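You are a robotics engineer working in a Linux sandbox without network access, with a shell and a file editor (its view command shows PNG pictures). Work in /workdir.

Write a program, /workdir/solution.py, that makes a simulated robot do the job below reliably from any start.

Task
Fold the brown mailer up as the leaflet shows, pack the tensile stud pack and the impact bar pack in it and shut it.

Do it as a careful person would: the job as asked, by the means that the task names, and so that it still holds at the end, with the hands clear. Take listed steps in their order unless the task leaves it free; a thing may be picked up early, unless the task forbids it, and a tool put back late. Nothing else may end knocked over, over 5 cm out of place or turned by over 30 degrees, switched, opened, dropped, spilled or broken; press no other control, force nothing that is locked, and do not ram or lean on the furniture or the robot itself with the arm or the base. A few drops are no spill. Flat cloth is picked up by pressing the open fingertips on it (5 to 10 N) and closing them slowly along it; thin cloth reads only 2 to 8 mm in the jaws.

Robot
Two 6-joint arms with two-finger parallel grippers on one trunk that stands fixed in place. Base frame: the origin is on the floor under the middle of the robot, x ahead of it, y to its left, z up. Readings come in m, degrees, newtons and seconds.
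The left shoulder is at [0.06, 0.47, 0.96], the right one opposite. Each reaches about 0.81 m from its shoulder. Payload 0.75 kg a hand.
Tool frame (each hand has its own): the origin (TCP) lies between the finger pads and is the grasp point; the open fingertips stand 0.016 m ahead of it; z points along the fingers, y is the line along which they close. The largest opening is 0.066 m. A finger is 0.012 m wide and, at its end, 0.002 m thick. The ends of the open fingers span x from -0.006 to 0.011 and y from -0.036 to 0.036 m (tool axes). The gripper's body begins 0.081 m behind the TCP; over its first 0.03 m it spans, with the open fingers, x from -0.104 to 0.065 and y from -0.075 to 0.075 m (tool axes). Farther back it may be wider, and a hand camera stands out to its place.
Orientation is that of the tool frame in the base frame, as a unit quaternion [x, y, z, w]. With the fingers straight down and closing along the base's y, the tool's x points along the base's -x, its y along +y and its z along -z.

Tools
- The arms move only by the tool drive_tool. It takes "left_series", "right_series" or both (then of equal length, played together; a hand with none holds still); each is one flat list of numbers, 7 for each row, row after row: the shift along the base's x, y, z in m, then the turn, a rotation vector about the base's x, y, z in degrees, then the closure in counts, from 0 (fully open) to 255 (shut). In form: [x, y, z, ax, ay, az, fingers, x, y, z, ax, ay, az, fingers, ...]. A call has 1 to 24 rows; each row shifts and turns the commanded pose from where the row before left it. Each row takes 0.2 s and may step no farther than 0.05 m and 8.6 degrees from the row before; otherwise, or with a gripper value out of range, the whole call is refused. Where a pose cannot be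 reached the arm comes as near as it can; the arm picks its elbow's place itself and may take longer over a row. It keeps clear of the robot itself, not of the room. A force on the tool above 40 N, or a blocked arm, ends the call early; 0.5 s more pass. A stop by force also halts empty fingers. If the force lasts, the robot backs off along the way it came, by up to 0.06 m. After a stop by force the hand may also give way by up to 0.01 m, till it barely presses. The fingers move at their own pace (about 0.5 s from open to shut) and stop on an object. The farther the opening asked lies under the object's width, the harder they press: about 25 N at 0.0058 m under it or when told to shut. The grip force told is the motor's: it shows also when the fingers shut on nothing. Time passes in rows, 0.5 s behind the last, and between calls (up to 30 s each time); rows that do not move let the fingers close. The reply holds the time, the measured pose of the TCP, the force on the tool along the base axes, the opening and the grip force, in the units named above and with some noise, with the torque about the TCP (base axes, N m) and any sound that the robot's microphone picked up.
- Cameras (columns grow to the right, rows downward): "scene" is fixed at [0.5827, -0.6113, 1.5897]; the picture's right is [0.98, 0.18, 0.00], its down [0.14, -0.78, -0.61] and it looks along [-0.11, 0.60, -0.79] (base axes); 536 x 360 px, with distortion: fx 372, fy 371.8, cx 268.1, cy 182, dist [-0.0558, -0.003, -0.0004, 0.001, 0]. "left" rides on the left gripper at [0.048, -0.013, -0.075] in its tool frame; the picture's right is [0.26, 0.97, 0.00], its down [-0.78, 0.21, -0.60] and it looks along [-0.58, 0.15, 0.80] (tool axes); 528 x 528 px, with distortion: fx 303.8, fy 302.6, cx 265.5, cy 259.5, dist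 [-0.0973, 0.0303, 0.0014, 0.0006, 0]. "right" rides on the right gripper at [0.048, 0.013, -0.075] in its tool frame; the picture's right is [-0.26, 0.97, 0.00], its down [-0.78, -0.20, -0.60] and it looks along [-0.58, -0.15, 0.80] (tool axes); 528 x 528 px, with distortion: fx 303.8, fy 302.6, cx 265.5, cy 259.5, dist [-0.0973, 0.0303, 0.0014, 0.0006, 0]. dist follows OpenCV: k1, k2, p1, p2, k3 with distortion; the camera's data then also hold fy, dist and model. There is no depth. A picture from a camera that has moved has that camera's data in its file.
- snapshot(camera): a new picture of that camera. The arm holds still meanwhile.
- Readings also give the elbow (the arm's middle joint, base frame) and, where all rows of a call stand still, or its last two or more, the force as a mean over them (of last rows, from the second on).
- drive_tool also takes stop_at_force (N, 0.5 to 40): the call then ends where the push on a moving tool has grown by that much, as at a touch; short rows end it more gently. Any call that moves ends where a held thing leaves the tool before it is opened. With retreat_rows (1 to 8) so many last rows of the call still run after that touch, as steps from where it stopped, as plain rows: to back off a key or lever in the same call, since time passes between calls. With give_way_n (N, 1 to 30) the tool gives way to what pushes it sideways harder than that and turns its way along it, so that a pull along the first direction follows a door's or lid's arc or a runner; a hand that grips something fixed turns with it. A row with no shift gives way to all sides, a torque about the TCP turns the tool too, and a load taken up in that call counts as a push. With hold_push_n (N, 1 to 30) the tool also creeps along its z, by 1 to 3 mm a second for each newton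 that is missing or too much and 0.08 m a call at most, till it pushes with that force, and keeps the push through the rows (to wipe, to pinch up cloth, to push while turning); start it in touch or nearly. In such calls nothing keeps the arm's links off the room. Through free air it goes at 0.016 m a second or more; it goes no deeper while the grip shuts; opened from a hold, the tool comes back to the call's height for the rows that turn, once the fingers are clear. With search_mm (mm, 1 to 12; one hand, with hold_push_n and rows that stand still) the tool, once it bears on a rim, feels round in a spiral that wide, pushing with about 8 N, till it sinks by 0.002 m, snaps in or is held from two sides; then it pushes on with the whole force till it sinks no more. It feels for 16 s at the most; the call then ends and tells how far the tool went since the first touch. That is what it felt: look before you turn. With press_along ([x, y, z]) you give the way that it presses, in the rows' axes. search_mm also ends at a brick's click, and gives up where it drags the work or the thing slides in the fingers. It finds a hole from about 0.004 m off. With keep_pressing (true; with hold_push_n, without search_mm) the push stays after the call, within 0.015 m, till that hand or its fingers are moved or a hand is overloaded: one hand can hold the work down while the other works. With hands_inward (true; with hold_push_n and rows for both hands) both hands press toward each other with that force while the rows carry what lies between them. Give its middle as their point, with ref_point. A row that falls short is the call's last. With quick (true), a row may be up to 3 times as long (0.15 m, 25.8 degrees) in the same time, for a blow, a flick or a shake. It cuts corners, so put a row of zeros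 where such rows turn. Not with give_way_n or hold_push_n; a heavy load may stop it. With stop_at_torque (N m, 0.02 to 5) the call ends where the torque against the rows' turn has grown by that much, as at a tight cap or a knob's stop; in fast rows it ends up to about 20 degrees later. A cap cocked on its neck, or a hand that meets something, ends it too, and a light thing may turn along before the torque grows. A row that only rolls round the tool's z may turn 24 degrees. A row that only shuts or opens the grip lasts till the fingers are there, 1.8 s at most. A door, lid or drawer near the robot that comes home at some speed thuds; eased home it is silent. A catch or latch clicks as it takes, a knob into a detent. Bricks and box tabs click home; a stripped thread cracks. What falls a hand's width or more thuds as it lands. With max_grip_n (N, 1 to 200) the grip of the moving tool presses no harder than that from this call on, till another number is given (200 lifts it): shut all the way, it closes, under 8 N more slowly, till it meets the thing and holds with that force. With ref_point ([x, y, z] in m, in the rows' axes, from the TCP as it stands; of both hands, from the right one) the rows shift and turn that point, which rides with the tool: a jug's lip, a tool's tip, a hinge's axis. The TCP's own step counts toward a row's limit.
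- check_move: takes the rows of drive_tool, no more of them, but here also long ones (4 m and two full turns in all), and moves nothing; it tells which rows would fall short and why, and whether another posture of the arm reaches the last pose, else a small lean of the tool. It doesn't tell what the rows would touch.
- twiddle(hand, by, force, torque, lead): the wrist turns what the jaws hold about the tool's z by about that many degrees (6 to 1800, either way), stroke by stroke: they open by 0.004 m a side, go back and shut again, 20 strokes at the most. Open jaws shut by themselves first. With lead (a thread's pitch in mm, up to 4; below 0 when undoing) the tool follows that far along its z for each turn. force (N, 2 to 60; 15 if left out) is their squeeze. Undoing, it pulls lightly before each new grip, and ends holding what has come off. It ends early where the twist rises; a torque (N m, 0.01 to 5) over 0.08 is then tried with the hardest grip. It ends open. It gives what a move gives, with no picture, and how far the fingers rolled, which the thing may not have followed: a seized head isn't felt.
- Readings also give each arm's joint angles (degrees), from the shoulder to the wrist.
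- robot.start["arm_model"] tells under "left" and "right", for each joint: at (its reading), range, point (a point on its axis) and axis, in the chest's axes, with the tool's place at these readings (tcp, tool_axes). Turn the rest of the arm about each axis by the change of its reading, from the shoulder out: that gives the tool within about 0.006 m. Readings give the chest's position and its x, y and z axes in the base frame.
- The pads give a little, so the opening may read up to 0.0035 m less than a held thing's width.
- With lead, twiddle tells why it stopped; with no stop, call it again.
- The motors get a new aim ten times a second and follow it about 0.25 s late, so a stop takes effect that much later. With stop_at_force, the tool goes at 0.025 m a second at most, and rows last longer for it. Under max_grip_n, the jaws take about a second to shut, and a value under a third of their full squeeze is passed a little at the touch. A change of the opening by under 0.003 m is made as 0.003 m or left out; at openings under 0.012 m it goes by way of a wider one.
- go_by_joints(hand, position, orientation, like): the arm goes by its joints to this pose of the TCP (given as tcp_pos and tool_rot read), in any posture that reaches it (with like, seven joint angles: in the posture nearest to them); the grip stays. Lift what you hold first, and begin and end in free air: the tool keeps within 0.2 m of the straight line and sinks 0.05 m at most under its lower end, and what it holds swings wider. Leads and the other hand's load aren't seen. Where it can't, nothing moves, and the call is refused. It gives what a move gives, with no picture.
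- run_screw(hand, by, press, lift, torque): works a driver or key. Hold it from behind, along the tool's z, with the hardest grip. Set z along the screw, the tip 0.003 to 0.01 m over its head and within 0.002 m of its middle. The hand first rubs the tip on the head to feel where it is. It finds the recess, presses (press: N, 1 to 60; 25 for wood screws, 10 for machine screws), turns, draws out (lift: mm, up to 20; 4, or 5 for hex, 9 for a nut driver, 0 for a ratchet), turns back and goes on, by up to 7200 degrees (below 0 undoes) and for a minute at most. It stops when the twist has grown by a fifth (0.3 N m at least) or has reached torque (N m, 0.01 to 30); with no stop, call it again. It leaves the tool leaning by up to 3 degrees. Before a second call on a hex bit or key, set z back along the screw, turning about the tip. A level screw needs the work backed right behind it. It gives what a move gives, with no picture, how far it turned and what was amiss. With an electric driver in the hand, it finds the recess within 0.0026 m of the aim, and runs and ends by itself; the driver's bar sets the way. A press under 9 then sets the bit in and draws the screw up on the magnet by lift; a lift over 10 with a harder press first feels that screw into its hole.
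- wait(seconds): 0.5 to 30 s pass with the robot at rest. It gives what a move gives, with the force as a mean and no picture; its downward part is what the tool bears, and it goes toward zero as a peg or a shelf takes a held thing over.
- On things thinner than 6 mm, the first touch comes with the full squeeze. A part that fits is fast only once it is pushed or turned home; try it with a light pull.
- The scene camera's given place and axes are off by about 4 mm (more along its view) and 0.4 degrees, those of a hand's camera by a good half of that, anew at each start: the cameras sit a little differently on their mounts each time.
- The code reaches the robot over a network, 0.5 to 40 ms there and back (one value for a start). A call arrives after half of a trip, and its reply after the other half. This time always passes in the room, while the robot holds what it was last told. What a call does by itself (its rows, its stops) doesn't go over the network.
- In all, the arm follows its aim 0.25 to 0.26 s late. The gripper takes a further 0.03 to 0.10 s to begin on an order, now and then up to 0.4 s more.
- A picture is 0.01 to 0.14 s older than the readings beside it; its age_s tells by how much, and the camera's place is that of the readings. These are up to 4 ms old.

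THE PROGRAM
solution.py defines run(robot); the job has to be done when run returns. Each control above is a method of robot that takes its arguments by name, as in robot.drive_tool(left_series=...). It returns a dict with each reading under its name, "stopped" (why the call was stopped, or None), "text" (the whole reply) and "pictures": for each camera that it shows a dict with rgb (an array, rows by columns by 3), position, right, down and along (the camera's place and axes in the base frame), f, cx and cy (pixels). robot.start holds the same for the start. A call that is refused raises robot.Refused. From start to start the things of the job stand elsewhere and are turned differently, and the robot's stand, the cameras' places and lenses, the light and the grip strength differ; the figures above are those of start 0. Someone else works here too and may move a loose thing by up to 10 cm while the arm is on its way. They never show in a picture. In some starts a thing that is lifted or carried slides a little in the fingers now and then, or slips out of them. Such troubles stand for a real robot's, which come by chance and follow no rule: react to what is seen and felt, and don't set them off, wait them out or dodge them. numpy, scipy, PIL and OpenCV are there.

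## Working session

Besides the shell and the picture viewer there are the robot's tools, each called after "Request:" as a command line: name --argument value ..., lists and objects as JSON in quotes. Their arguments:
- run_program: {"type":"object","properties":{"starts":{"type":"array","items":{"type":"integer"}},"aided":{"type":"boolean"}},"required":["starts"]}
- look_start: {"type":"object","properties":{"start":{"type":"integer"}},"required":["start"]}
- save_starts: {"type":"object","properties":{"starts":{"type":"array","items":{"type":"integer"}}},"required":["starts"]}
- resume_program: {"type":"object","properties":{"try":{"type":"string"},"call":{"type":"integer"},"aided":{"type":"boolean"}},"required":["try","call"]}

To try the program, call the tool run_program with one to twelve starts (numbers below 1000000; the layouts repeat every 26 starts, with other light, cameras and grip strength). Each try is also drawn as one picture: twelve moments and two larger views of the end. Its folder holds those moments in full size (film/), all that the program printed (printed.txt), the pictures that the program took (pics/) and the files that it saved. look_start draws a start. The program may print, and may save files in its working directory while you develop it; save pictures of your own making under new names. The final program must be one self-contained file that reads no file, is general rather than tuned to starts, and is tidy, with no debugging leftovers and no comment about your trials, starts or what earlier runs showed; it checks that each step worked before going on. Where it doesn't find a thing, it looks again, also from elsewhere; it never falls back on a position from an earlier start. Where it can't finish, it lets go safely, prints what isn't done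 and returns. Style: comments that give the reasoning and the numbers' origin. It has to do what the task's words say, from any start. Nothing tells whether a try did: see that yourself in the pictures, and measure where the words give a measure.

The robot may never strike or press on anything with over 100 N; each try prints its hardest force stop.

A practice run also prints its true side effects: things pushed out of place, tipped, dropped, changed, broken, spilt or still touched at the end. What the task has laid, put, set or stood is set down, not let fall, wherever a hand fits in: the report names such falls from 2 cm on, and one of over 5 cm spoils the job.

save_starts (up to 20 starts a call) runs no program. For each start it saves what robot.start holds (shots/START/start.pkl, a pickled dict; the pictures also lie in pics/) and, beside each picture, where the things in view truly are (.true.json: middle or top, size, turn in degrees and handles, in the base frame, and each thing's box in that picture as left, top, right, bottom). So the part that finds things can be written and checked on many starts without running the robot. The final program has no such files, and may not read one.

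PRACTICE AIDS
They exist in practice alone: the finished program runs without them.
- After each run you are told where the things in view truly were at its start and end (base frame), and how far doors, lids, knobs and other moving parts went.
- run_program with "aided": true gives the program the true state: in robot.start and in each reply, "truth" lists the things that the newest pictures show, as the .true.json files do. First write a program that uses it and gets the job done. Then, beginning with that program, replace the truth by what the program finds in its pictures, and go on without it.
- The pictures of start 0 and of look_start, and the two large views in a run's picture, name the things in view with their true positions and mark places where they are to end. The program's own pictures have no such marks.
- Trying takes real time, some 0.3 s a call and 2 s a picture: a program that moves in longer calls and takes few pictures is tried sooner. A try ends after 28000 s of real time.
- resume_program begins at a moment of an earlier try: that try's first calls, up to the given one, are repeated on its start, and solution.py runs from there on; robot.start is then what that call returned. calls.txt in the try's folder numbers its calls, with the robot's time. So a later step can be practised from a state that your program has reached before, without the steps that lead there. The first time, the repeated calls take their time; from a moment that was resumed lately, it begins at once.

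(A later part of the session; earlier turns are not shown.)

```bash
cd /workdir; cat dev/plan2.py dev/packs.py dev/stage.py; cat /tmp/t.py
```

```text
def spin(axis,deg):
    K=np.cross(np.eye(3),axis); t=np.radians(deg)[...,None,None]; return np.eye(3)+np.sin(t)*K+(1-np.cos(t))*(K@K)
def arc(c,r,th,out,up=EZ,off=0.):
    t=np.radians(th); e=np.cos(t)*out+np.sin(t)*up; n=np.sin(t)*out-np.cos(t)*up; return np.asarray(c,float)+r*e+off*n
def place(x,y,yaw): return pose(rot([0,0,yaw]),[x,y,741.4])
class Reach:
    def __init__(s,ch):
        T,p,a=ch.fk(np.zeros(6),True); s.ch=ch; s.S=p[1]; s.a=a; s.R0=T[:3,:3]; s.w=ap(inv(T),p[4]); s.er=np.cross(a[1],EZ)
        s.L=np.linalg.norm([p[2]-p[1],p[4]-p[2]],axis=1); s.p0=[np.arctan2(-d[2],d@s.er) for d in(p[2]-p[1],p[4]-p[2])]
        s.E=np.column_stack([a[3],a[4],np.cross(a[3],a[4])])
    def __call__(s,T):
        W=T[:,:3,:3]@s.w+T[:,:3,3]; d=W-s.S; x,y=d@s.er,d@s.a[1]; az=np.degrees(np.arctan2(y,x)); r=np.hypot(x,y); D=np.hypot(r,d[:,2]); l1,l2=s.L
        pit=np.arctan2(-d[:,2],r); p1=pit-np.arccos(np.clip((D*D+l1*l1-l2*l2)/(2*D*l1),-1,1)); p2=pit+np.arccos(np.clip((D*D+l2*l2-l1*l1)/(2*D*l2),-1,1))
        q2=np.degrees(p1-s.p0[0]); q23=np.degrees(p2-s.p0[1]); A=spin(EZ,az); M=s.E.T@np.swapaxes(A@spin(s.a[1],q23),1,2)@T[:,:3,:3]@s.R0.T@s.E
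        q=np.column_stack([az*s.a[0][2],q2,q23-q2,*np.degrees([np.arctan2(M[:,1,0],-M[:,2,0]),np.arccos(np.clip(M[:,0,0],-1,1)),np.arctan2(M[:,0,1],M[:,0,2])])])
        elbow=s.S+l1*(np.cos(p1)[:,None]*(A@s.er)-np.sin(p1)[:,None]*EZ)
        return q,W,elbow,l1+l2-D
FINGER=np.array([(4.5,1.5,12,4),(4.5,4,-2,9),(2,9,-22,15),(-12,13,-46,15),(12,13,-46,15),(0,13,-66,20)],float)
BODY=np.array([(0,y,-88,24) for y in(-56,-20,20,56)]+[(48,0,-77,22),(-45,0,-108,30),(-78,0,-108,30),(0,0,-120,34),(0,0,-160,36),(0,0,-200,36)],float)
FOREARM=np.array([.17,.34,.5,.67,.84,1]); RAD=np.r_[FINGER[:,3],FINGER[:,3],BODY[:,3],[32]*6]; NF=2*len(FINGER)
BOXES=np.array([(0,0,-87.5,25,75,12.5),(45,0,-77,20,28,15),(-64.5,0,-110,39.5,28,29.5),(0,0,-165,32,36,65)],np.float32)
CORNERS=np.array([(x,y,16.) for x in(0,9.5) for y in(-2,2)])
def balls(a,T,w):
    q,W,E,slack=Reach(a.ch)(T); F=FINGER[:,:3]+[0,w/2,0]; C=np.vstack([F,F*[1,-1,1],BODY[:,:3]])
    return np.concatenate([C@np.swapaxes(T[:,:3,:3],1,2)+T[:,None,:3,3],W[:,None]+(E-W)[:,None]*FOREARM[:,None]],1),q,slack
def gap_box(P,T,half,rad=RAD):
    d=abs((P-T[:3,3])@T[:3,:3])-half; return np.linalg.norm(np.maximum(d,0),axis=-1)+np.minimum(d.max(-1),0)-rad
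def hand_gaps(T,w,P):
    """least distances of the points P from the fingers and from the gripper's body, for each pose"""
    if not len(P): return np.full((2,len(T)),99.)
    P=P[np.linalg.norm(P-T[:,:3,3].mean(0),axis=1)<290]
    if not len(P): return np.full((2,len(T)),99.)
    R=T[:,:3,:3].astype(np.float32); P=(P-T[0,:3,3]).astype(np.float32); o=np.einsum('ni,nij->jn',T[:,:3,3]-T[0,:3,3],T[:,:3,:3]).astype(np.float32)
    x,y,z=[R[:,:,k]@P.T-o[k][:,None] for k in range(3)]; y=abs(y); t=y-np.float32(w/2); a=16-z; f=np.maximum(-t,-a)
    for g in((t-2-.39*a)/1.073,(x-10-.27*a)/1.036,(-x-.5-.42*a)/1.085,np.maximum(t,abs(x))-27,a-97): np.maximum(f,g,out=f)
    body=np.min([np.maximum(np.maximum(abs(x-c[0])-c[3],y-c[4]),abs(z-c[2])-c[5]).min(1) for c in BOXES],0)
    return np.array([f.min(1),body])
def panel_points(poly,step=7.,grid=16.):
    P=[a+(b-a)*u for a,b in zip(poly,np.roll(poly,-1,0)) for u in np.arange(0,1,1/np.ceil(np.linalg.norm(b-a)/step))]; lo,hi=poly.min(0),poly.max(0)
    P+=[(x,y) for x in np.arange(lo[0]+grid/2,hi[0],grid) for y in np.arange(lo[1]+grid/2,hi[1],grid) if cv2.pointPolygonTest(poly.astype(np.float32),(x,y),True)>4]
    return np.c_[P,np.zeros(len(P))]
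CLOUD={n:panel_points(p['poly']) for n,p in PANELS.items()}
def card(B,ang,names=HINGES):
    T=panel_poses(np.eye(4),ang); P=np.vstack([np.zeros((0,3))]+[ap(T[n],CLOUD[n]) for n in names]); return ap(B,P[P[:,2]>4])
PLATE=(pose(p=[30,0,810]),np.array([150,600,20.]))
EASY=dict(reach=30,limit=12,wrist=20,plate=25,table=15,things=25,hands=35,body=25,finger=9,touch=12)
def penalty(m): return sum(10*(np.maximum(1-v/EASY[k],0))**2+100*(v<0) for k,v in m.items())
def margins(b,h,T,w,cloud,touch=(),avoid=None,keep=None,things=None):
    a=b.A[h]; P,q,slack=balls(a,T,w); lim=a.ch.lim; qq=q-a.off
    m=dict(reach=slack-12,limit=np.minimum(qq-lim[:,0],lim[:,1]-qq).min(1)-3,wrist=q[:,4]-10,plate=gap_box(P,*PLATE).min(1)-3,table=(P[:,NF:,2]-RAD[NF:]).min(1)-b.B0[2,3])
    things=list(b.things.values()) if things is None else things
    if things: m['things']=np.min([gap_box(P,*t).min(1) for t in things],0)
    k=np.arange(len(T))
    def prune(n):
        nonlocal k,m,P
        if keep is not None and len(k)>n: i=np.argsort(penalty(m)+keep[k])[:n]; k=k[i]; P=P[i]; m={n_:v[i] for n_,v in m.items()}
    prune(1500)
    if avoid is None: o=b.A[OTHER[h]]; avoid=swept(o,[(o.goal,o.width)])
    if len(avoid):
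        Q=P.reshape(-1,3); d=np.sqrt(np.maximum((Q*Q).sum(1)[:,None]+(avoid[:,:3]**2).sum(1)-2*Q@avoid[:,:3].T,0))-avoid[:,3]; m['hands']=(d.min(1).reshape(len(P),-1)-RAD).min(1)
    prune(900); f,body=hand_gaps(T[k],w,cloud)-1.4; ft,bt=hand_gaps(T[k],w,touch)-1.4
    m.update(finger=f,body=np.minimum(body,bt)-2,touch=ft+12)
    return m,q[k],k
OTHER=dict(left='right',right='left')
def swept(a,poses):
    S=np.vstack([np.c_[balls(a,T[None],w)[0][0],RAD] for T,w in poses]); return S[np.unique(np.round(S/[14,14,14,6]),axis=0,return_index=True)[1]]
def all_orientations(top=72,step=9,roll=15):
    R=[]
    for l in range(0,top+1,step):
        n=max(1,round(360*np.sin(np.radians(l))/step))
        for az in np.arange(n)*360/n: R.append(rot(hor(az+90)*l)@spin(EZ,np.arange(0,360,roll))@DOWN)
    return np.concatenate(R)
ANY=all_orientations()
def tilted(out,lean,side,flip): return rot(np.cross(EZ,out)*lean)@rot(out*side)@frame(-EZ,out*flip)
class At:
    """one waypoint with its choice of tool orientations, in the box frame"""
    def __init__(s,p,R=ANY,w=0.,pt=TIP,n=None,cost=0.,ang={},touch=(),skip=(),back=0.,f=(0,0,0),things=None,B=None):
        s.R=R=np.asarray(R); s.w=w; s.ang=ang; s.touch=touch; s.skip=skip; s.f=np.asarray(f,float); s.things=things; s.cost=cost+np.zeros(len(R)); s.pt=np.broadcast_to(np.asarray(pt,float),(len(R),3))
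        s.p=np.asarray(p,float)-back*R[:,:,2]
        if n is not None: s.p=s.p-np.outer((np.einsum('nij,kj,i->nk',R,CORNERS-TIP,n)).max(1),n)
        s.T=np.tile(np.eye(4),(len(R),1,1)); s.T[:,:3,:3]=R; s.T[:,:3,3]=s.p-np.einsum('nij,nj->ni',R,s.pt); s.B=B
class Way:
    """the chosen pose of a waypoint"""
    def __init__(s,at,i,B): s.T=B@at.T[i]; s.R=at.R[i]; s.p=at.p[i]; s.pt=at.pt[i]; s.w=at.w; s.f=at.f; s.ang=at.ang; s.i=i
def plan(b,h,S,tag='',avoid=None,extra=(),turn=30.,stiff=1.,strict=True,same=False):
    """the chain of orientations through the waypoints S that keeps best clear and turns least"""
    def scene(s):
        B=b.B0 if s.B is None else s.B; ang={**b.ang,**s.ang}; names=[n for n in HINGES if n not in s.touch and n not in s.skip]
        M=b.B0 if B is I4 else B; return B,np.vstack([card(M,ang,names),*extra]),card(M,ang,s.touch)
    C=[scene(s) for s in S]; L=[]; picks=[]
    if same:
        bound=sum(penalty(margins(b,h,B@s.T,s.w,(),(),(),None,s.things)[0])+s.cost for s,(B,_,_) in zip(S,C)); order=np.argsort(bound); total=np.inf
        for k in np.array_split(order,len(order)//400+1):
            if bound[k[0]]>=min(total,150) and picks: break
            M=[margins(b,h,B@s.T[k],s.w,cloud,touch,avoid,None,s.things) for s,(B,cloud,touch) in zip(S,C)]; c=sum(penalty(m)+s.cost[k] for s,(m,_,_) in zip(S,M))+sum(200*(abs(u[1]-v[1]).max(1)>60) for u,v in zip(M,M[1:])); i=c.argmin()
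            if c[i]<total: total=c[i]; picks=[(k[i],q[i],{n:v[i] for n,v in m.items()}) for m,q,_ in M]
    else:
        for s,(B,cloud,touch) in zip(S,C):
            m,q,k=margins(b,h,B@s.T,s.w,cloud,touch,avoid,s.cost,s.things); c=penalty(m)+s.cost[k]; R=s.R[k].reshape(-1,9); prev=None
            if L:
                c0,q0,R0=L[-1][:3]; d=np.degrees(np.arccos(np.clip((R@R0.T-1)/2,-1,1))); dq=np.max([abs(q[:,j,None]-q0[:,j]) for j in(3,5)],0)
                t=c0+200*(dq>60)+stiff*(d/12)**2+(dq/40)**2+200*(d>turn); prev=t.argmin(1); c=c+t.min(1)
            L.append((c,q,R,prev,k,m))
        i=L[-1][0].argmin(); total=L[-1][0][i]
        for c,q,R,prev,k,m in L[::-1]:
            picks.insert(0,(k[i],q[i],{n:v[i] for n,v in m.items()})); i=i if prev is None else prev[i]
    out=[]; low={}
    for s,(B,_,_),(i,q,m) in zip(S,C,picks):
        out.append(Way(s,i,B)); out[-1].q=q; out[-1].low={n:round(v) for n,v in m.items() if v<EASY[n]*.6}
        for n,v in m.items(): low[n]=min(low.get(n,99),v)
    b.last=total; b.low={k:round(v) for k,v in low.items() if v<EASY[k]*.6}
    if tag: log('plan',tag,h,round(total),b.low)
    if strict and total>=100+10*len(S): raise Stop()
    return out
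def travel(b,h,T,w=None,v=45.,extra=()):
    a=b.A[h]; rc=Reach(a.ch); q0=a.qd+a.off; q1=a.ch.ik(T,rc(T[None])[0][0])[0]; cloud=np.vstack([card(b.B0,b.ang),*extra]); w0=a.width; w=w0 if w is None else w; best=None
    def lifted(T,z,pull):
        p=T[:3,3]; return rc(pose(T[:3,:3],p+[0,0,z]+pull*unit((SH[h]-p)*[1,1,0]))[None])[0][0]
    for cost,z,pull in((0,0,0),(1,60,0),(2,60,80),(2.5,130,40),(3,130,140),(4,200,120),(4.5,60,200),(5,260,200)):
        K=[q0,q1] if z==0 else [q0,lifted(a.goal,z,pull),lifted(T,z,pull),q1]; Q=[]
        for qa,qb in zip(K,K[1:]):
            n=int(np.ceil((abs(qb-qa)*[1.9,1.9,1.5,1.2,1.2,1]).max()/(v/5)*1.3+1e-6)); Q+=list(qa+(qb-qa)*((np.arange(n)+1)/n)[:,None])
        m,*_=margins(b,h,np.array([a.ch.fk(q) for q in Q]),max(w,w0),cloud); m['body']=np.minimum(m['body'],m.pop('finger')); m['floor']=0*m['body']; del m['floor']; c=penalty(m).max()+cost
        if not best or c<best[0]: best=(c,Q,m)
        if best[0]<=cost+.5: break
    if best[0]>8: log('travel',h,{k:round(x.min()) for k,x in best[2].items() if x.min()<EASY[k]*.6})
    a.g=cnt(w); rows=[]
    for q in best[1]:
        q=q-a.off; A,C=a.ch.fk(a.qd),a.ch.fk(q); n=int(max(np.linalg.norm((A-C)[:3,3])/40,np.linalg.norm(rv(A[:3,:3].T@C[:3,:3]))/7))+1; qa=a.qd
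        rows+=[a.rowq(qa+(q-qa)*(k+1)/n) for k in range(n)]
    b.drive({h:rows}); a.learn()
TENSILE,IMPACT=V(110,42,17),V(62,48,17)
class Pack:
    def __init__(s,name,size,T): s.name=name; s.size=size; s.T=T
    @property
    def cloud(s):
        g=np.meshgrid(*[np.linspace(-d/2,d/2,int(d/9)+2) for d in s.size]); return ap(s.T,np.stack(g,-1).reshape(-1,3))
def yaw_of(T): return np.degrees(np.arctan2(T[1,0],T[0,0]))
def wrap(a,span=360): return (a+span/2)%span-span/2
GRASPS=[(l,t,f) for l in range(-45,46,5) for t in(-8,-4,0,4,8) for f in(1,-1)]
def grasp_turn(l,t,f): return rot(EX*t)@rot(EY*l)@frame(-EZ,EY*f)
def carry_way(b,pack,goal,via,high):
    """pick the pack, carry it level at the height high by way of via, and set it on goal; poses are in the base frame"""
    d=wrap(yaw_of(goal)-yaw_of(pack.T),180); C=[(g,d+k) for g in GRASPS for k in(-180,0,180) if abs(d+k)<200]; w=pack.size[1]
    A=rot(EZ*yaw_of(pack.T)); R0=np.array([A@grasp_turn(*g) for g,_ in C]); R1=np.array([A@grasp_turn(g[0],0,g[2]) for g,_ in C]); turn=np.array([t for _,t in C])
    l,t=np.array([g[:2] for g,_ in C]).T; cost=((l/25)**2+(t/4)**2+(turn/150)**2)/4; things=[v for k,v in b.things.items() if k!='board']
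    def at(p,R,w,**k): return At(p,R,w,(4.5,0,11),B=I4,things=things,**k)
    p=pack.T[:3,3]+np.outer(abs(t)/8,EZ*1.5)-EZ*.5; q=goal[:3,3]-EZ*.5; up=lambda p,z:p*[1,1,0]+EZ*z; R2=spin(EZ,turn)@R1
    S=[at(p,R0,66,back=75),at(p,R0,66,back=30),at(p,R0,66,cost=cost*4),at(p+EZ*25,R0,w)]
    S+=[at(up(p+(via-p)*u,high),spin(EZ,turn*max(u-.2,0)/.8)@R1,w) for u in(.2,.4,.6,.8,1)]
    return S+[at(up(q,high),R2,w),at(q+EZ*10,R2,w),at(q,R2,w+7),at(q+EZ*24,R2,w+7)]
def drag_way(b,pack,to):
    p=pack.T[:3,3]+EZ*pack.size[2]/2; q=V(*to,p[2]); things=[v for k,v in b.things.items() if k!='board']; i=ANY[:,2,2]<-np.cos(np.radians(55))
    at=lambda p,**k:At(p,ANY[i],n=-EZ,B=I4,things=things,cost=(1+ANY[i,2,2])*4,**k); return [at(p,back=60),at(p+EZ*10),at(p),at(q),at(q+EZ*50)]
def over(v,lo,hi): return np.maximum(np.maximum(lo-v,v-hi),0)
STAGE=dict(back=lambda x,y,a:(over(x,240,385)/10)**2+(over(y,10,235)/10)**2+(over(a,-66,-8)/3)**2,
    front=lambda x,y,a:(over(x-2.5*np.maximum(-62-a,0),325,410)/5)**2+(over(y,20,130)/10)**2+(over(a,-87,-50)/2)**2+(over(x,0,400)/10)**2,
    sides=lambda x,y,a:(over(x,345,385)/10)**2+(over(y,25,120)/10)**2+(over(a,-94,-85)/2)**2,
    close=lambda x,y,a:(over(x,365,385)/12)**2+(over(y,35,62)/10)**2+(over(a,-88,-80)/3)**2)
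def footprint(ang):
    T=panel_poses(I4,ang); P=np.vstack([ap(T[n],panel_points(PANELS[n]['poly'],18.,999.)) for n in NAMES]); return P[P[:,2]<25]*[1,1,0]
def laid(X,P):
    c,s=np.cos(np.radians(X[:,2:])),np.sin(np.radians(X[:,2:])); return np.stack([X[:,:1]+c*P[:,0]-s*P[:,1],X[:,1:2]+s*P[:,0]+c*P[:,1],0*c*P[:,0]+750],-1)
def board_gap(b,X,P): return gap_box(laid(X,P),*b.things['board'],0).min(1)
def pose_cost(b,X,stage):
    """how badly the mailer lies at X (rows of x, y, yaw) for a stage"""
    on_mat=lambda *P:ap(inv(b.mat),laid(X,V(*P)))[...,:2]; c=STAGE[stage](*X.T)
    c=c+(over(on_mat((98,-61),(-98,-61))[...,1].min(1),-265,999)/15)**2+(over(on_mat((60,0),(-60,0))[...,1].min(1),-215,999)/10)**2+(over(abs(on_mat((0,0))[:,0]).max(1),0,160)/25)**2
    rim=lambda *P:(abs(abs(on_mat(*P)).max(2)-193)<11).sum(1)*1.5
    if stage=='back': c=c+(over(on_mat((-112,225))[:,0,1],-999,135)/5)**2
    else: c=c+(over(on_mat((-137,140),(137,140))[...,1].max(1),-999,170)/10)**2
    if stage=='front': c=c+rim((50,-120))+(over(board_gap(b,X,V((50,-135))),25,999)/8)**2
    if stage=='sides': c=c+rim((222,0),(-222,0))+(over(board_gap(b,X,V((235,0))),30,999)/10)**2
    return c
def choose_pose(b,stages):
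    """where the mailer should lie for the first of these stages (and the later ones, if that costs little), and the way there"""
    X0=V(*b.B0[:2,3],yaw_of(b.B0)); P=footprint(b.ang); X=np.vstack([X0,np.stack(np.meshgrid(np.arange(235,406,10),np.arange(5,240,10),np.arange(-94,-8,4)),-1).reshape(-1,3)])
    c=pose_cost(b,X,stages[0]); X,c=X[(c<c.min()+30)|(X==X0).all(1)],c[(c<c.min()+30)|(X==X0).all(1)]
    gap=board_gap(b,X,P); room=(over(gap,22,999)/7)**2+100*(gap<4); room[0]=0; c=c+room
    for s in stages[1:]: c=c+np.minimum(pose_cost(b,X,s),1.5)
    d=np.linalg.norm((X-X0)*[1,1,2.5],axis=1); c=c+1.5*(d>0)+d/150; least=min(gap[0]-1,10)
    for i in np.argsort(c)[:150]:
        if i==0: break
        for k in(0,25,50,80):
            M=(X0+X[i])/2-k*V(*b.mat[:2,0],0); path=np.vstack([np.linspace(X0,M,7),np.linspace(M,X[i],7)])
            if board_gap(b,path,P).min()>=least: b.last=c[i]; return [place(*x) for x in([M] if k else [])+[X[i]]]
    b.last=c[0]; return []
exec(open('/workdir/dev/off.py').read())
for n in range(26):
    b=bot(n); B,packs,T=world(b,n); o=[]; S=['back','front','sides','close']
    for i,s in enumerate(S):
        if s=='front': b.ang.update(back=87,lid=-22)
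        if s=='sides': b.ang.update(front=86)
        if s=='close': b.ang={**{k:90 for k in HINGES},'lid':-22,'wingL':0,'wingR':0,'tuck':0}
        W=choose_pose(b,S[i:])
        if W: b.B0=W[-1]; X=V(*b.B0[:2,3],yaw_of(b.B0)); o+=['|',s[0],'via'*(len(W)>1),*X.round().astype(int),'c%.1f'%pose_cost(b,X[None],s)[0],'g%d'%board_gap(b,X[None],footprint(b.ang))[0]]
        else: o+=['|',s[0],'stay c%.1f'%pose_cost(b,V(*b.B0[:2,3],yaw_of(b.B0))[None],s)[0]]
    print(n,*B[:2,3].astype(int),round(yaw_of(B)),*o,flush=True)
```

```bash
cd /workdir; cat dev/ops.py
```

```text
V=lambda *a:np.array(a,float); O=np.zeros(3); I4=np.eye(4)
def face(ang,name,u,v,off=THICK/2):
    """point on a panel's outer face, and the direction that folds it; u,v are the flat blank's coordinates"""
    T=panel_poses(I4,ang)[name]; return ap(T,[u,v,-off]),T[:3,2]
def low_corner(R,y):
    C=np.array([(x,y,16.) for x in(0,9.5)]); z=C@R[2]; return C[z<z.min()+.3].mean(0)
SIDES=[(d,f) for d in range(-45,46,9) for f in(1,-1)]; SIDECOST=np.array([(d/30)**2 for d,f in SIDES])
def jaws(p,out,lean,w,face=.5,low=False,**k):
    """jaws along out; face>0: the outer finger's pad, face<0: the inner finger's back"""
    R=[tilted(out,lean,d,f) for d,f in SIDES]; y=[f*np.sign(face)*(w/2+abs(face)) for d,f in SIDES]
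    return At(p,R,w,[low_corner(r,v) if low else (4.5,v,16) for r,v in zip(R,y)],cost=SIDECOST,**k)
def volume(b,h,W): return swept(b.A[h],[(w.T,w.w) for w in W])
def ear_way(b,name,top=152,r=43,h=26):
    sx=1 if name[-1]=='R' else -1; sy=1 if name[0]=='b' else -1; wall='back' if sy>0 else 'front'; f0=b.ang[name]
    def at(t,gap=0,**k):
        ang={name:t}; p,n=face({**b.ang,**ang},name,sx*(94.9+r),sy*(61.5+h))
        return At(p-n*gap,n=n,ang=ang,f=n*1.4*(gap==0),**k)
    g=14+.3*max(-f0,0); return [at(f0,g,back=60),at(f0,g,back=25),at(f0,g)]+[at(t,touch=(name,)) for t in np.r_[np.linspace(f0+12,top-6,8),top]]
def pinch_way(b,name,G,states,away,back=(65,35),w=36):
    """the hand rides on a panel through these hinge states; G holds the grasps (point, direction, cost) in the flat blank"""
    R=np.array([frame((*z,0),EZ*f) for p,z,c in G for f in(1,-1)]); P=np.repeat([(*p,0) for p,z,c in G],2,0); C=np.repeat([c for p,z,c in G],2)
    def at(ang,d=O,**k): T=panel_poses(I4,{**b.ang,**ang})[name]; return At(ap(T,P)+d,T[:3,:3]@R,ang=ang,cost=C/len(states),skip=(name,),**k)
    return [at(states[0],back=d,w=w) for d in(*back,0)]+[at(a,w=0) for a in states]+[at(states[-1],V(*e),back=d,w=14) for d,e in away]
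def wing_way(b,k,l0,end=48):
    sx=1 if k=='R' else -1; w0=b.ang['wing'+k]
    G=[((sx*(87+r),120.6+u),(-sx*np.sin(np.radians(g)),-np.cos(np.radians(g))),((g-12)/15)**2+((r-32)/5)**2) for r,u in((28,83),(33,81),(38,79)) for g in range(0,50,5)]
    S=[(l0,w0),((l0-2)/2,w0),(-2,w0),(-2,15),(-2,30),(-1,45),(0,60),(0,75),(2,93),(14,93),(26,92),(38,91),(end,91)]
    return pinch_way(b,'wing'+k,G,[dict(lid=l,wingL=t,wingR=t) for l,t in S],((0,O),(28,O),(32,(sx*35,0,10)),(32,(sx*45,0,60))))
def lid_way(b,x,u,angles,f=3,gap=12):
    def at(t,g=0,**k):
        ang={'lid':t}; p,n=face({**b.ang,**ang},'lid',x,120.6+u); return At(p-n*g,n=n,ang=ang,f=n*f*(g==0),cost=(1+ANY[:,:,2]@-n)*6,**k)
    return [at(angles[0],gap,back=50),at(angles[0],gap)]+[at(t,touch=('lid','tuck')) for t in angles]
def backstop_way(b,x=-5):
    """shut fingers behind the back wall: their flank overhangs its upper edge"""
    R=ANY[ANY[:,2,2]<-np.cos(np.radians(46))]; C=R@(CORNERS-TIP).T; D=R@np.array([(u,v,-1) for u in(-.42,.27) for v in(-.39,.39)]).T; z=40
    y=np.minimum(C[:,1],C[:,1]+D[:,1]*(59-z-C[:,2])/np.maximum(D[:,2],.2)).min(1); p=np.c_[x+0*y,62.9-y,z+0*y]
    return [At(p+d,R,cost=((y+10)/5)**2,touch=t) for d,t in(((0,14,60),()),((0,12,0),()),((0,-1,0),('back','lid')))]
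def tuck_way(b,k,top=92):
    sx=1 if k=='R' else -1; l=b.ang['lid']; t0=b.ang['tuck']
    G=[((sx*67,240.1+r),(-sx*np.cos(np.radians(g)),-np.sin(np.radians(g))),((r-27)/5)**2+(g/20)**2) for r in(23,27,31) for g in range(-15,36,5)]
    return pinch_way(b,'tuck',G,[dict(lid=l,tuck=t) for t in np.linspace(t0,top,7)]+[dict(lid=l,tuck=t) for t in(top-18,top-36)],((0,O),(28,O),(45,(0,0,10)),(45,(0,-10,60))),w=22)
def corner_way(b,sx,d=28,w=42,x=0):
    """open jaws across the lid's front corner: one finger on the tuck, one over the lid"""
    l0,t0=b.ang['lid'],b.ang['tuck']; S=[(a,f) for a in range(0,41,5) for f in(1,-1)]
    def at(l,t,g,off=0,**k):
        ang=dict(lid=l,tuck=t); A={**b.ang,**ang}; p,n=face(A,'tuck',x,240.1+d,1.4+off); q,m=face(A,'lid',x,240.1,1.4+g); h=(p-q)@m; y=(-h*m+np.sqrt(w*w-h*h)*np.cross(EX,m)*-1*-1*np.sign(np.cross(EX,m)[1]))/w
        z=np.cross(EX,y); z*=np.sign(z@m); R=[frame(z-sx*EX*np.tan(np.radians(a)),y*f) for a,f in S]
        pt=[(4.5 if a==0 else 9.5*(r[:,0]@z>0),-f*w/2,16) for r,(a,f) in zip(R,S)]
        return At(p,R,w,pt,ang=ang,cost=[(a/25)**2 for a,f in S],f=(n*np.interp(t-t0,[0,45],[0,5.5])+m*np.interp(l-l0,[4,20],[0,1.5]))*(off==0),skip=('lid','tuck'),**k)
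    return [at(l0,t0,10,8,back=50),at(l0,t0,10,8)]+[at(l0+dl,t,g) for dl,t,g in((0,t0+10,8),(2,(t0+100)/2+5,6),(3,100,4),(3,114,2))]+[at(l,t,0) for l,t in((59,114),(66,113),(73,108))]
def hold_way(b,spots,lean=45,**k):
    tilt=np.degrees(np.arccos(-ANY[:,2,2])); i=tilt<lean+1
    R=np.tile(ANY[i],(len(spots),1,1)); p=np.repeat([(x,y,1.4) for x,y,*_ in spots],i.sum(),0); c=np.concatenate([(tilt[i]/30)**2+sum(s[2:]) for s in spots])
    return [At(p,R,n=-EZ,cost=c,back=z,**k) for z in(70,30,0)]
class Edge:
    """a free edge of the flat blank: its point e, outward direction, the hinge that it turns about, the lift's angle and forces"""
    def __init__(s,e,out,c,axis,top,fn,ft,names,fade=((25,50),(1,.6))): s.fade=fade; s.e=V(*e,-1.4); s.out=out; s.c=V(*c,-1.4); s.axis=axis; s.top=top; s.fn=fn; s.ft=ft; s.names=names
    def X(s,t,shift=O): return about(s.c+shift,s.axis*t)
LID=('back','lid','tuck','wingL','wingR')
def back_edge(): return Edge((-112,224.8),hor(109.6),(0,66),EX,39,1.8,6.2,LID,((28,39),(1,.9)))
def front_edge(x): return Edge((x,-120.4),-EY,(0,-61.5),-EX,51,3.4,10,('front',))
def side_edge(k):
    sx=1 if k=='R' else -1; return Edge((sx*221.7,0),sx*EX,(sx*157.4,0),-sx*EY,51,2.2,9,('outer'+k,'top'+k,'inner'+k))
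def pry_way(E):
    J=lambda p,**k:jaws(p,E.out,8,66,1,True,skip=E.names,**k)
    return [J(E.e+EZ*70),J(E.e-E.out*6+EZ*9),J(E.e+E.out*6),J(ap(E.X(E.top),E.e))]
OVER=((139,6),(144,9))
def press_force(t,f,out,down): return unit(arc(O,1-down,t+90,out)-down*EZ)*f
def front_way(b,x,t0):
    c=V(x,-61.5,0); out=-EY; e=arc(c,58.9,t0,out,off=1.4); p=V(x,e[1]-6,max(e[2]-9,2)); J=lambda p,l,w,t,**k:jaws(p,out,l,w,.5,True,ang={'front':t},skip=('front',),**k)
    S=[J(p+EZ*70,14,62,t0),J(p,14,62,t0)]
    for t,l,w,m,d in((t0+5,15,62,9,0),(35,17,60,9,0),(50,20,56,9,0),(65,20,50,10,.2),(80,20,44,11,.5),(95,20,36,12.5,.6),(110,20,28,14,.6),(122,18,20,15,.6),(133,15,14,15.5,.5)):
        S.append(J(arc(c-EX*max(t-80,0)/7,58.9,t,out,off=1.4)-arc(O,m,max(90-l,t),out),l,w,t,f=arc(O,np.interp(t,[30,110],[3.6,5.2]),max(t,40)+90,out)-arc(O,5*d,t,out)-EX*2*d))
    S+=[J(arc(c-EX*8,44,t,out,off=1.4),14,14,t,f=press_force(t,f,out,.5)) for t,f in OVER]
    for k in S: k.cost=((np.degrees(np.arcsin(-k.R[:,0,2]))-32)/30)**2
    return S
def back_way(b,ang):
    E=back_edge(); x=-35; c=V(x,61.5,0); e=ap(panel_poses(I4,ang)['wingL'],E.e); b0,l0=ang['back'],ang['lid']
    J=lambda p,l,t,d,o=E.out,**k:jaws(p,o,l,0,-2,True,ang={'back':t,'lid':l0+d},touch=LID,**k); p=e-EZ*min(14,e[2]-1)
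    S=[J(p+E.out*8+EZ*70,24,b0,0),J(p+E.out*8,24,b0,0)]
    for t,d in((b0+2,2),(b0+11,8),(28,12),(44,12),(60,12),(76,12)):
        X=panel_poses(I4,{'back':t,'lid':l0+d})['wingL']; th=t+l0+d; l=np.interp(th,[30,60,95],[24,26,35]); o=unit(E.out+(EY-E.out)*np.interp(th,[45,90],[0,1]))
        S.append(J(ap(X,E.e-E.out*2)-arc(O,16,max(110-l,th),EY),l,t,d,o,f=X[:3,:3]@(-E.out*np.interp(th,[25,50],[1.5,0])+EZ*1.6)))
    S+=[J(arc(c-EX*30,100,93,EY,off=1.4),45,88,8,EY,f=-EY*2.5)]+[J(arc(c,49,t,EY,off=1.4),l,t,d-l0,EY,f=arc(O,f,t+90,EY)) for t,l,d,f in((92,45,0,4.5),(105,45,0,5),(120,44,-5,6.5),(132,42,-22,9))]
    S+=[J(arc(c,49,t,EY,off=1.4),42,t,104-t-l0,EY,f=press_force(t,f+3,EY,.5)) for t,f in OVER]
    return S+[jaws(c+p,EY,l,0,-2,True,skip=LID) for p,l in(((0,-25,45),42),((0,5,52),45),((-20,30,110),40),((-60,30,190),30))]
HULL=np.array([(c[0]+x*c[3],c[1]+y*c[4],c[2]+z*c[5]) for c in BOXES for x in(-1,1) for y in(-1,1) for z in(-1,1)])
def lid_stop(at):
    """how well the hand stops the lid while the back wall goes over"""
    P=HULL@np.swapaxes(at.R,1,2)+at.T[:,None,:3,3]-arc((0,61.5,0),59.1,144,EY); d=np.hypot(P[...,1],P[...,2])
    a=np.where((abs(P[...,0])<80)&(d<165),np.degrees(np.arctan2(P[...,2],P[...,1])),150); i=a.argmin(1); k=np.arange(len(i))
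    return ((a[k,i]-104)/7)**2+(np.maximum(100-d[k,i],0)/10)**2
class Side:
    """one double side wall as a chain of three hinges"""
    def __init__(s,k): s.k=k; s.sx=1 if k=='R' else -1; s.out=s.sx*EX; s.names=('outer'+k,'top'+k,'inner'+k); s.C=s.out*98.3
    def at(s,o,t,i,d,off=1.4): return arc(s.C+arc(O,59.1,o,s.out)+arc(O,6.7,o+t,s.out),d,o+t+i,s.out,off=off)
    def tip(s,o,t,i,lean,m): return s.at(o,t,i,57.6)-arc(O,m,max(110-lean,o+t+i),s.out)
    def J(s,p,l,w,face=-2,**k): return jaws(p,s.out,l,w,face,skip=s.names+('fear'+s.k,'bear'+s.k),**k)
    def lift(s,ang):
        o0,t0,i0=[ang[n] for n in s.names]; out=s.out; p=s.tip(o0,t0,i0,35,15); p[2]=max(p[2],1); S=[s.J(p+out*8+EZ*70,35,0),s.J(p+out*8,35,0),s.J(p,35,0,f=-out*1.5)]
        for o,l,m in((12,38,15),(27,42,16),(45,44,18),(60,42,20),(75,38,22),(90,34,24)):
            S.append(s.J(s.tip(o,t0+8,i0+8,l,m),l,0,f=arc(O,1.4,o+t0+i0+106,out)))
        return S
    def roll(s,ang):
        o0,t0,i0=[ang[n] for n in s.names]; out=s.out; p=s.tip(o0,t0,i0,38,38)+out*16; S=[s.J(p+arc(O,70,62,out),38,0),s.J(p,38,0)]; i=i0+12
        for o,l,w in((o0+8,38,0),((o0+96)/2,36,0),(88,34,10)): S.append(s.J(s.tip(o,t0+6,i0+6,l,39),l,w,f=arc(O,2,o+t0+i0+125,out)))
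        for t,l,w in((18,32,18),(35,28,26),(55,24,34),(72,20,38)): S.append(s.J(s.at(92,t,i,18),l,w,f=arc(O,4.5,92+t+i+90+max(60-t,0)/2,out)))
        return S+[s.J(out*x+EZ*z,l,w,-.1,f=-EZ*f) for x,z,l,w,f in((72,46,14,36,4),(69,35,8,36,3),(67,23,3,36,2),(66,10,0,36,1))]
def brace_way(sx):
    """open fingers laid across the sloping tops of both ears of one side"""
    out=sx*EX; S=[(l,d,f) for l in(48,54,60) for d in(0,) for f in(1,-1)]; R=[frame(-out*np.sin(np.radians(l))-EZ*np.cos(np.radians(l)),EY*f) for l,d,f in S]
    pt=[(14.3,0,0) if r[2,0]<0 else (-7.2,0,0) for r in R]; N=('fear'+'LR'[sx>0],'bear'+'LR'[sx>0])
    return [At(out*94.9+EZ*z,R,w,pt,cost=[(l-54)**2/36 for l,d,f in S],skip=N,f=-EZ*f) for z,w,f in((130,60,0),(72,60,0),(62,60,5),(55,44,8),(50,28,10),(45,12,12))]
class Hand:
    def __init__(s,b,h): s.b=b; s.h=h; s.a=b.A[h]; s.names=()
    def T(s,p,R=None): R=s.R if R is None else R; return s.b.B0@pose(R,np.asarray(p,float)-R@s.a.pt)
    @property
    def p(s): return s.b.tip(s.h)
    @property
    def R(s): return (inv(s.b.B0)@s.a.goal)[:3,:3]
    @property
    def aim(s): return ap(inv(s.b.B0)@s.a.goal,s.a.pt)
    @property
    def F(s): return s.b.B0[:3,:3].T@s.a.force
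    @property
    def other(s): return Hand(s.b,OTHER[s.h])
    def go(s,*W,**k): return s.b.go(**{s.h:list(W)},**k)
    def to(s,p,f=None,w=None,v=40,free=False,**k): return s.go((s.T(p),f,w),v=v,free=free,**k)
    def say(s,t,snap=False):
        if snap: s.b.snap('scene')
        s.b.say(t+f' w={s.a.w:.0f}',*s.names,hands=[s.h])
    def plan(s,S,tag='',**k): return plan(s.b,s.h,S,tag,**k)
    def follow(s,W,v=50,w=30,free=False,loaded=True,**k):
        s.a.pt=W[-1].pt; return s.go(*[(x.T,x.f*loaded,x.w) for x in W],v=v,w=w,free=free,**k)
    def arrive(s,W):
        s.a.pt=W[0].pt; travel(s.b,s.h,W[0].T,W[0].w)
        if len(W)>1: s.follow(W[1:],80,free=True); s.b.settle(s.h)
    def trace(s,W,fmax=10,gain=.8,v=40,w=25,tag='',snap=(),x=O):
        """the load that the model lacks is learnt from the joints' deflection"""
        for i,k in enumerate(W):
            t=k.f+x; t=t*min(1,fmax/(np.linalg.norm(t)+1e-9)); s.a.pt=k.pt
            s.go((k.T,t,k.w),v=v,w=w,free=False); x=t-k.f+gain*(s.F-t)
            if tag: s.say(f'{tag}{i}',i in snap)
        return x
    def leave(s,d=None):
        if s.b.holder and s.b.holder[0]==s.h: s.b.holder=None
        d=-70*s.R[:,2] if d is None else V(*d); s.go((s.T(s.aim),O,None),s.T(s.aim+unit(d)*15),s.T(s.aim+d),v=80)
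    def home(s): travel(s.b,s.h,PARK[s.h])
    def hold(s,spots,avoid,f=16,extra=(),cost=None,**k):
        S=hold_way(s.b,spots,**k)
        if cost: S[-1].cost=S[-1].cost+cost(S[-1])
        s.press(s.plan(S,'hold',avoid=avoid,extra=extra,same=True),f)
    def press(s,W,f):
        s.arrive(W[:2]); p=W[-1].p; s.to(p+EZ*6,free=True,v=60); s.b.settle(s.h); s.to(p,v=25); s.to(p,f=-EZ*f,hold=1); s.b.holder=(s.h,f); s.say('hold')
    def dwell(s,t=20): s.b.take(s.b.r.wait(seconds=t))
    def pry(s,W,E):
        """friction lift: open jaws, the outer finger's pad on the edge"""
        s.arrive(W[:2]); e=E.e.copy(); out=E.out; ok=False
        s.to(e-out*6+EZ*2.8,f=(0,0,-2),v=20,hold=1); e[2]=s.p[2]-2.8; s.say('top'); s.go((s.T(e-out*6+EZ*7),O,None),v=30,free=False)
        for k in range(5):
            s.to(e+out*6+EZ*7,f=O,v=50); s.to(e+out*6,f=(0,0,-4),v=15,hold=1)
            if s.p[2]>e[2]+1.9: s.say('landed high'); s.to(e+out*6+EZ*7,f=O); e=e+out*5; continue
            s.to(e-out*1.5,f=-out*E.ft-EZ*4,v=15,hold=1)
            for _ in range(3):
                if -s.F@out>E.ft*.6: break
                s.to(s.p-out*2,v=15,hold=1)
            p=s.p; s.to(p,f=-out*E.ft-EZ*3); s.say('push'); X=lambda t:E.X(t,p-E.e); e=e+out*((p-e)@out)
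            s.go(*[(s.T(ap(X(t),p)),X(t)[:3,:3]@(-out*E.ft*np.interp(t,*E.fade)+EZ*E.fn*min(1,t/14)),None) for t in np.linspace(E.top/13,E.top,6)],v=45,free=False); s.say('pry')
            ok=-s.F@out>1.3
            s.go(*[(s.T(ap(X(t),p+out*d)),O,None) for d,t in((3,E.top-5),(12,E.top*.6))],v=40,free=False)
            if ok: break
        s.leave((0,0,70)); s.say('pried',True); return ok
    def overfold(s,c,out,goal,f):
        """press the wall on till the fingertip shows the angle, and let the crease set"""
        for k in range(7):
            d=s.p-c; t=np.degrees(np.arctan2(d[2],d@out))-.7; s.say(f'over {t:.1f} f {f:.0f}')
            if t>goal-2.5 or f>=21: break
            f=min(21,f+np.clip((goal-t)*.5,1.5,4)); t=min(t+5,goal); s.to(arc(c,np.hypot(d@out,d[2]),t+.7,out),f=press_force(t,f,out,.45),v=15,hold=2)
        s.to(s.p,f=press_force(t,f*.85,out,.45)); s.dwell(25); d=s.p-c; s.say(f'held {np.degrees(np.arctan2(d[2],d@out))-.7:.1f}',True)
    def back(s):
        b=s.b; s.names=('back','lid','bearL'); E=back_edge(); P=s.plan(pry_way(E),'pry',avoid=(),same=True); W=s.plan(back_way(b,dict(back=7,lid=1)),'back',avoid=())
        s.other.hold([(-20+dx,y,abs(dx)/30+(y+40)/25) for dx in(0,30,60) for y in(-48,-32,-16)],volume(b,s.h,P+W[:-4]),20,cost=lid_stop,lean=54)
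        s.pry(P,E); b.mark('priedB'); need(b.ang['lid']+b.ang['back']>3); W=s.plan(back_way(b,b.ang),'back')
        s.arrive(W[:2]); s.follow(W[2:5],v=50); s.say('lift'); s.follow(W[5:8],v=80); s.say('up'); s.follow(W[8:10],v=70); s.follow(W[10:-4],v=30); s.overfold(V(W[-5].p[0],61.5,0),EY,146,13)
        s.follow(W[-4:-2],v=60); s.follow(W[-2:],v=100,free=True); s.other.leave(); s.home(); s.say('end',True)
    def front(s):
        b=s.b; s.names=('front','fearR'); o=s.other; options=[]
        for x,lean in((50,36),(70,36),(35,27),(60,18),(25,45)):
            S=pry_way(front_edge(x)); S[0].cost=S[0].cost+((np.degrees(np.arcsin(-S[0].R[:,0,2]))-lean)/4)**2; P=s.plan(S,avoid=(),same=True,strict=False); c=b.last
            H=o.plan(hold_way(b,[(x-dx,y,dx/40) for dx in(25,42) for y in(0,20,35)]),avoid=volume(b,s.h,P),same=True,strict=False); options.append((c+b.last,x,P,H))
            if c+b.last<25: break
        c,x,P,H=min(options,key=lambda t:t[0]); log('front pry',[round(t[0]) for t in options]); need(c<100)
        o.press(H,21); s.pry(P,front_edge(x)); o.leave(); b.mark('pried'); need(b.ang['front']>8); x=78
        W=s.plan(front_way(b,x,b.ang['front']),'front',avoid=())
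        o.hold([(xx,y,abs(xx-x+60)/15) for xx in(0,-20,-40,-60) for y in(12,28)],volume(b,s.h,W),21,extra=[card(b.B0,{**b.ang,'front':t},('front','fearL')) for t in(125,150)])
        s.arrive(W[:2]); s.follow(W[2:7]); s.say('up'); s.follow(W[7:-2],v=35); s.say('over'); s.follow(W[-2:],v=25); s.overfold(V(x-8,-61.5,0),-EY,156,9)
        s.follow(W[-3:-9:-1],loaded=False); s.leave((0,-10,70)); s.say('end',True); o.leave()
    def ear(s,name,W):
        s.names=(name,'back' if name[0]=='b' else 'front'); s.arrive(W[:3]); s.follow(W[3:-3],v=60); s.trace(W[-3:],fmax=4,tag=name); s.dwell(); s.say('held',True)
        s.follow(W[-2:-7:-1],v=70,loaded=False); s.leave(); s.say('end',True)
    def ears(s):
        b=s.b; k=s.h[0].upper(); sx=1 if k=='R' else -1; N=('bear'+k,'fear'+k); W=[]; a0=dict(b.ang)
        for n in N: W.append(s.plan(ear_way(b,n),n,avoid=())); b.ang[n]=90
        b.ang=a0; s.home(); s.other.hold([(-sx*x,0,(x-30)/30) for x in(30,50,70)],volume(b,s.h,W[0]+W[1]),12)
        s.ear(N[0],W[0]); s.ear(N[1],s.plan(ear_way(b,N[1]),N[1]))
    def side(s,brace):
        b=s.b; D=Side(s.h[0].upper()); o=s.other; out=D.out; s.names=D.names+('front','back'); E=side_edge(D.k)
        P=s.plan(pry_way(E),'pry',same=True,avoid=()); W=s.plan(D.lift(dict(zip(D.names,(0,2,16)))),'lift',avoid=())
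        if not brace: W+=s.plan(D.roll(dict(zip(D.names,(42,3,18)))),'roll',avoid=())
        o.hold([(-D.sx*x,0,x/30) for x in(0,25,50,65)],volume(b,s.h,P+W),18)
        need(s.pry(P,E)); W=s.plan(D.lift(b.ang),'lift'); s.arrive(W[:2]); s.follow(W[2:],v=50); s.say('lift'); s.follow(W[-2:-6:-1],loaded=False,v=60); s.leave((30*D.sx,0,60)); s.say('rest',True)
        if brace:
            o.leave(); W=o.plan(brace_way(-D.sx),'brace',same=True); o.arrive(W[:2]); o.follow(W[2:],v=12,hold=2); s.say('braced',True)
        b.mark('up'+D.k); W=s.plan(D.roll(b.ang),'roll'); s.arrive(W[:2]); s.follow(W[2:-5],v=35,w=15); s.say('top'); s.follow(W[-5:],v=25,w=15); s.say('down')
        s.a.pt=TIP; s.to(out*85+EZ*11,f=O,w=32,v=20); o.leave((0,0,40)); b.mark('half'+D.k); b.clicks=0
        for k in range(3):
            s.to(out*92+EZ*11,f=O,w=20,v=20,hold=2); s.say('half')
            for _ in range(3):
                if not s.to(out*95+EZ*11,w=5,v=20,hold=5)['stopped']: break
            s.say('shut'); b.grip(s.h,cnt(38),4); s.to(s.p+EZ*70,v=60,free=True); s.say('out'); b.grip(s.h,255,4)
            s.to(out*94.5+EZ*68,free=True); b.settle(s.h); s.to(out*94.5+EZ*61,v=15); s.to(out*94+EZ*60.5,f=-EZ*12,hold=3); s.say('press'); s.leave((0,0,30))
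            if b.clicks: break
            s.to(out*88+EZ*80,w=40); s.to(out*88+EZ*11)
        s.say('end',True); s.home(); o.home()
def shift(b,target,n=9):
    B=b.B0; H={h:Hand(b,h) for h in HANDS}; k=int(max(np.linalg.norm(ap(target,(x,0,0))-ap(B,(x,0,0))) for x in(-128,128))/25)+1
    Bs=[interp(B,target,u) for u in np.linspace(0,1,k+1)]; W={}; avoid=()
    for h,sx in(('left',-1),('right',1)):
        spots=[(sx*x,y,abs(x-128)/30+abs(y)/40) for x in(30,70,128,185) for y in(-30,0,30)]; at=lambda X,i:hold_way(b,spots,B=X)[i]
        W[h]=plan(b,h,[at(B,0),at(B,2),at(Bs[k//2],2),at(target,2),at(target,0)],'shift',avoid=avoid,same=True); avoid=swept(b.A[h],[(w.T,0) for w in W[h][:2]])
    G={}; P={}
    for h,s in H.items():
        s.arrive(W[h][:1]); P[h]=p=W[h][1].p; s.to(p+EZ*6,free=True,v=70); b.settle(h); s.to(p,v=25); s.to(p,f=(0,0,-n),hold=1); G[h]=inv(B)@s.T((*p[:2],s.p[2]))
    x={h:np.zeros(3) for h in H}
    for X0,X in zip(Bs,Bs[1:]):
        W={}
        for h,s in H.items():
            d=B[:3,:3].T@(ap(X,P[h])-ap(X0,P[h])); f=.35*n*d/max(np.linalg.norm(d),4)+x[h]-EZ*n
            W[h]=[(interp(X0,X,.15)@G[h],f,None),(X@G[h],f,None)]
        b.go(**W,v=40,free=False)
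        for h,s in H.items(): x[h]=np.clip(x[h]+.5*(s.F-B[:3,:3].T@s.a.f)*[1,1,0],-2,2)
    b.say('shift')
    for h,s in H.items(): s.a.qd=s.a.q.copy()
    b.go(**{h:[(s.a.goal,(0,0,-n),None),(s.a.goal,(0,0,0),None),s.a.goal@pose(p=[0,0,-15]),s.a.goal@pose(p=[0,0,-70])] for h,s in H.items()},v=80)
    b.snap('scene'); b.B0=b.B(); D=inv(target)@b.B0; log('shifted',D[:2,3],rv(D[:3,:3])[2])
def surroundings(b,mat,board):
    b.mat=mat; b.board=board
    b.things={'leaflet':(mat@pose(rot([-25,0,0]),[0,247,0])@pose(p=[0,50,148]),V(300,50,150)),'board':(board,V(75,100,13))}
def run(robot):
    try: main(robot)
    except Stop: log('STOPPED')
def need(c):
    if not c: raise Stop()
```

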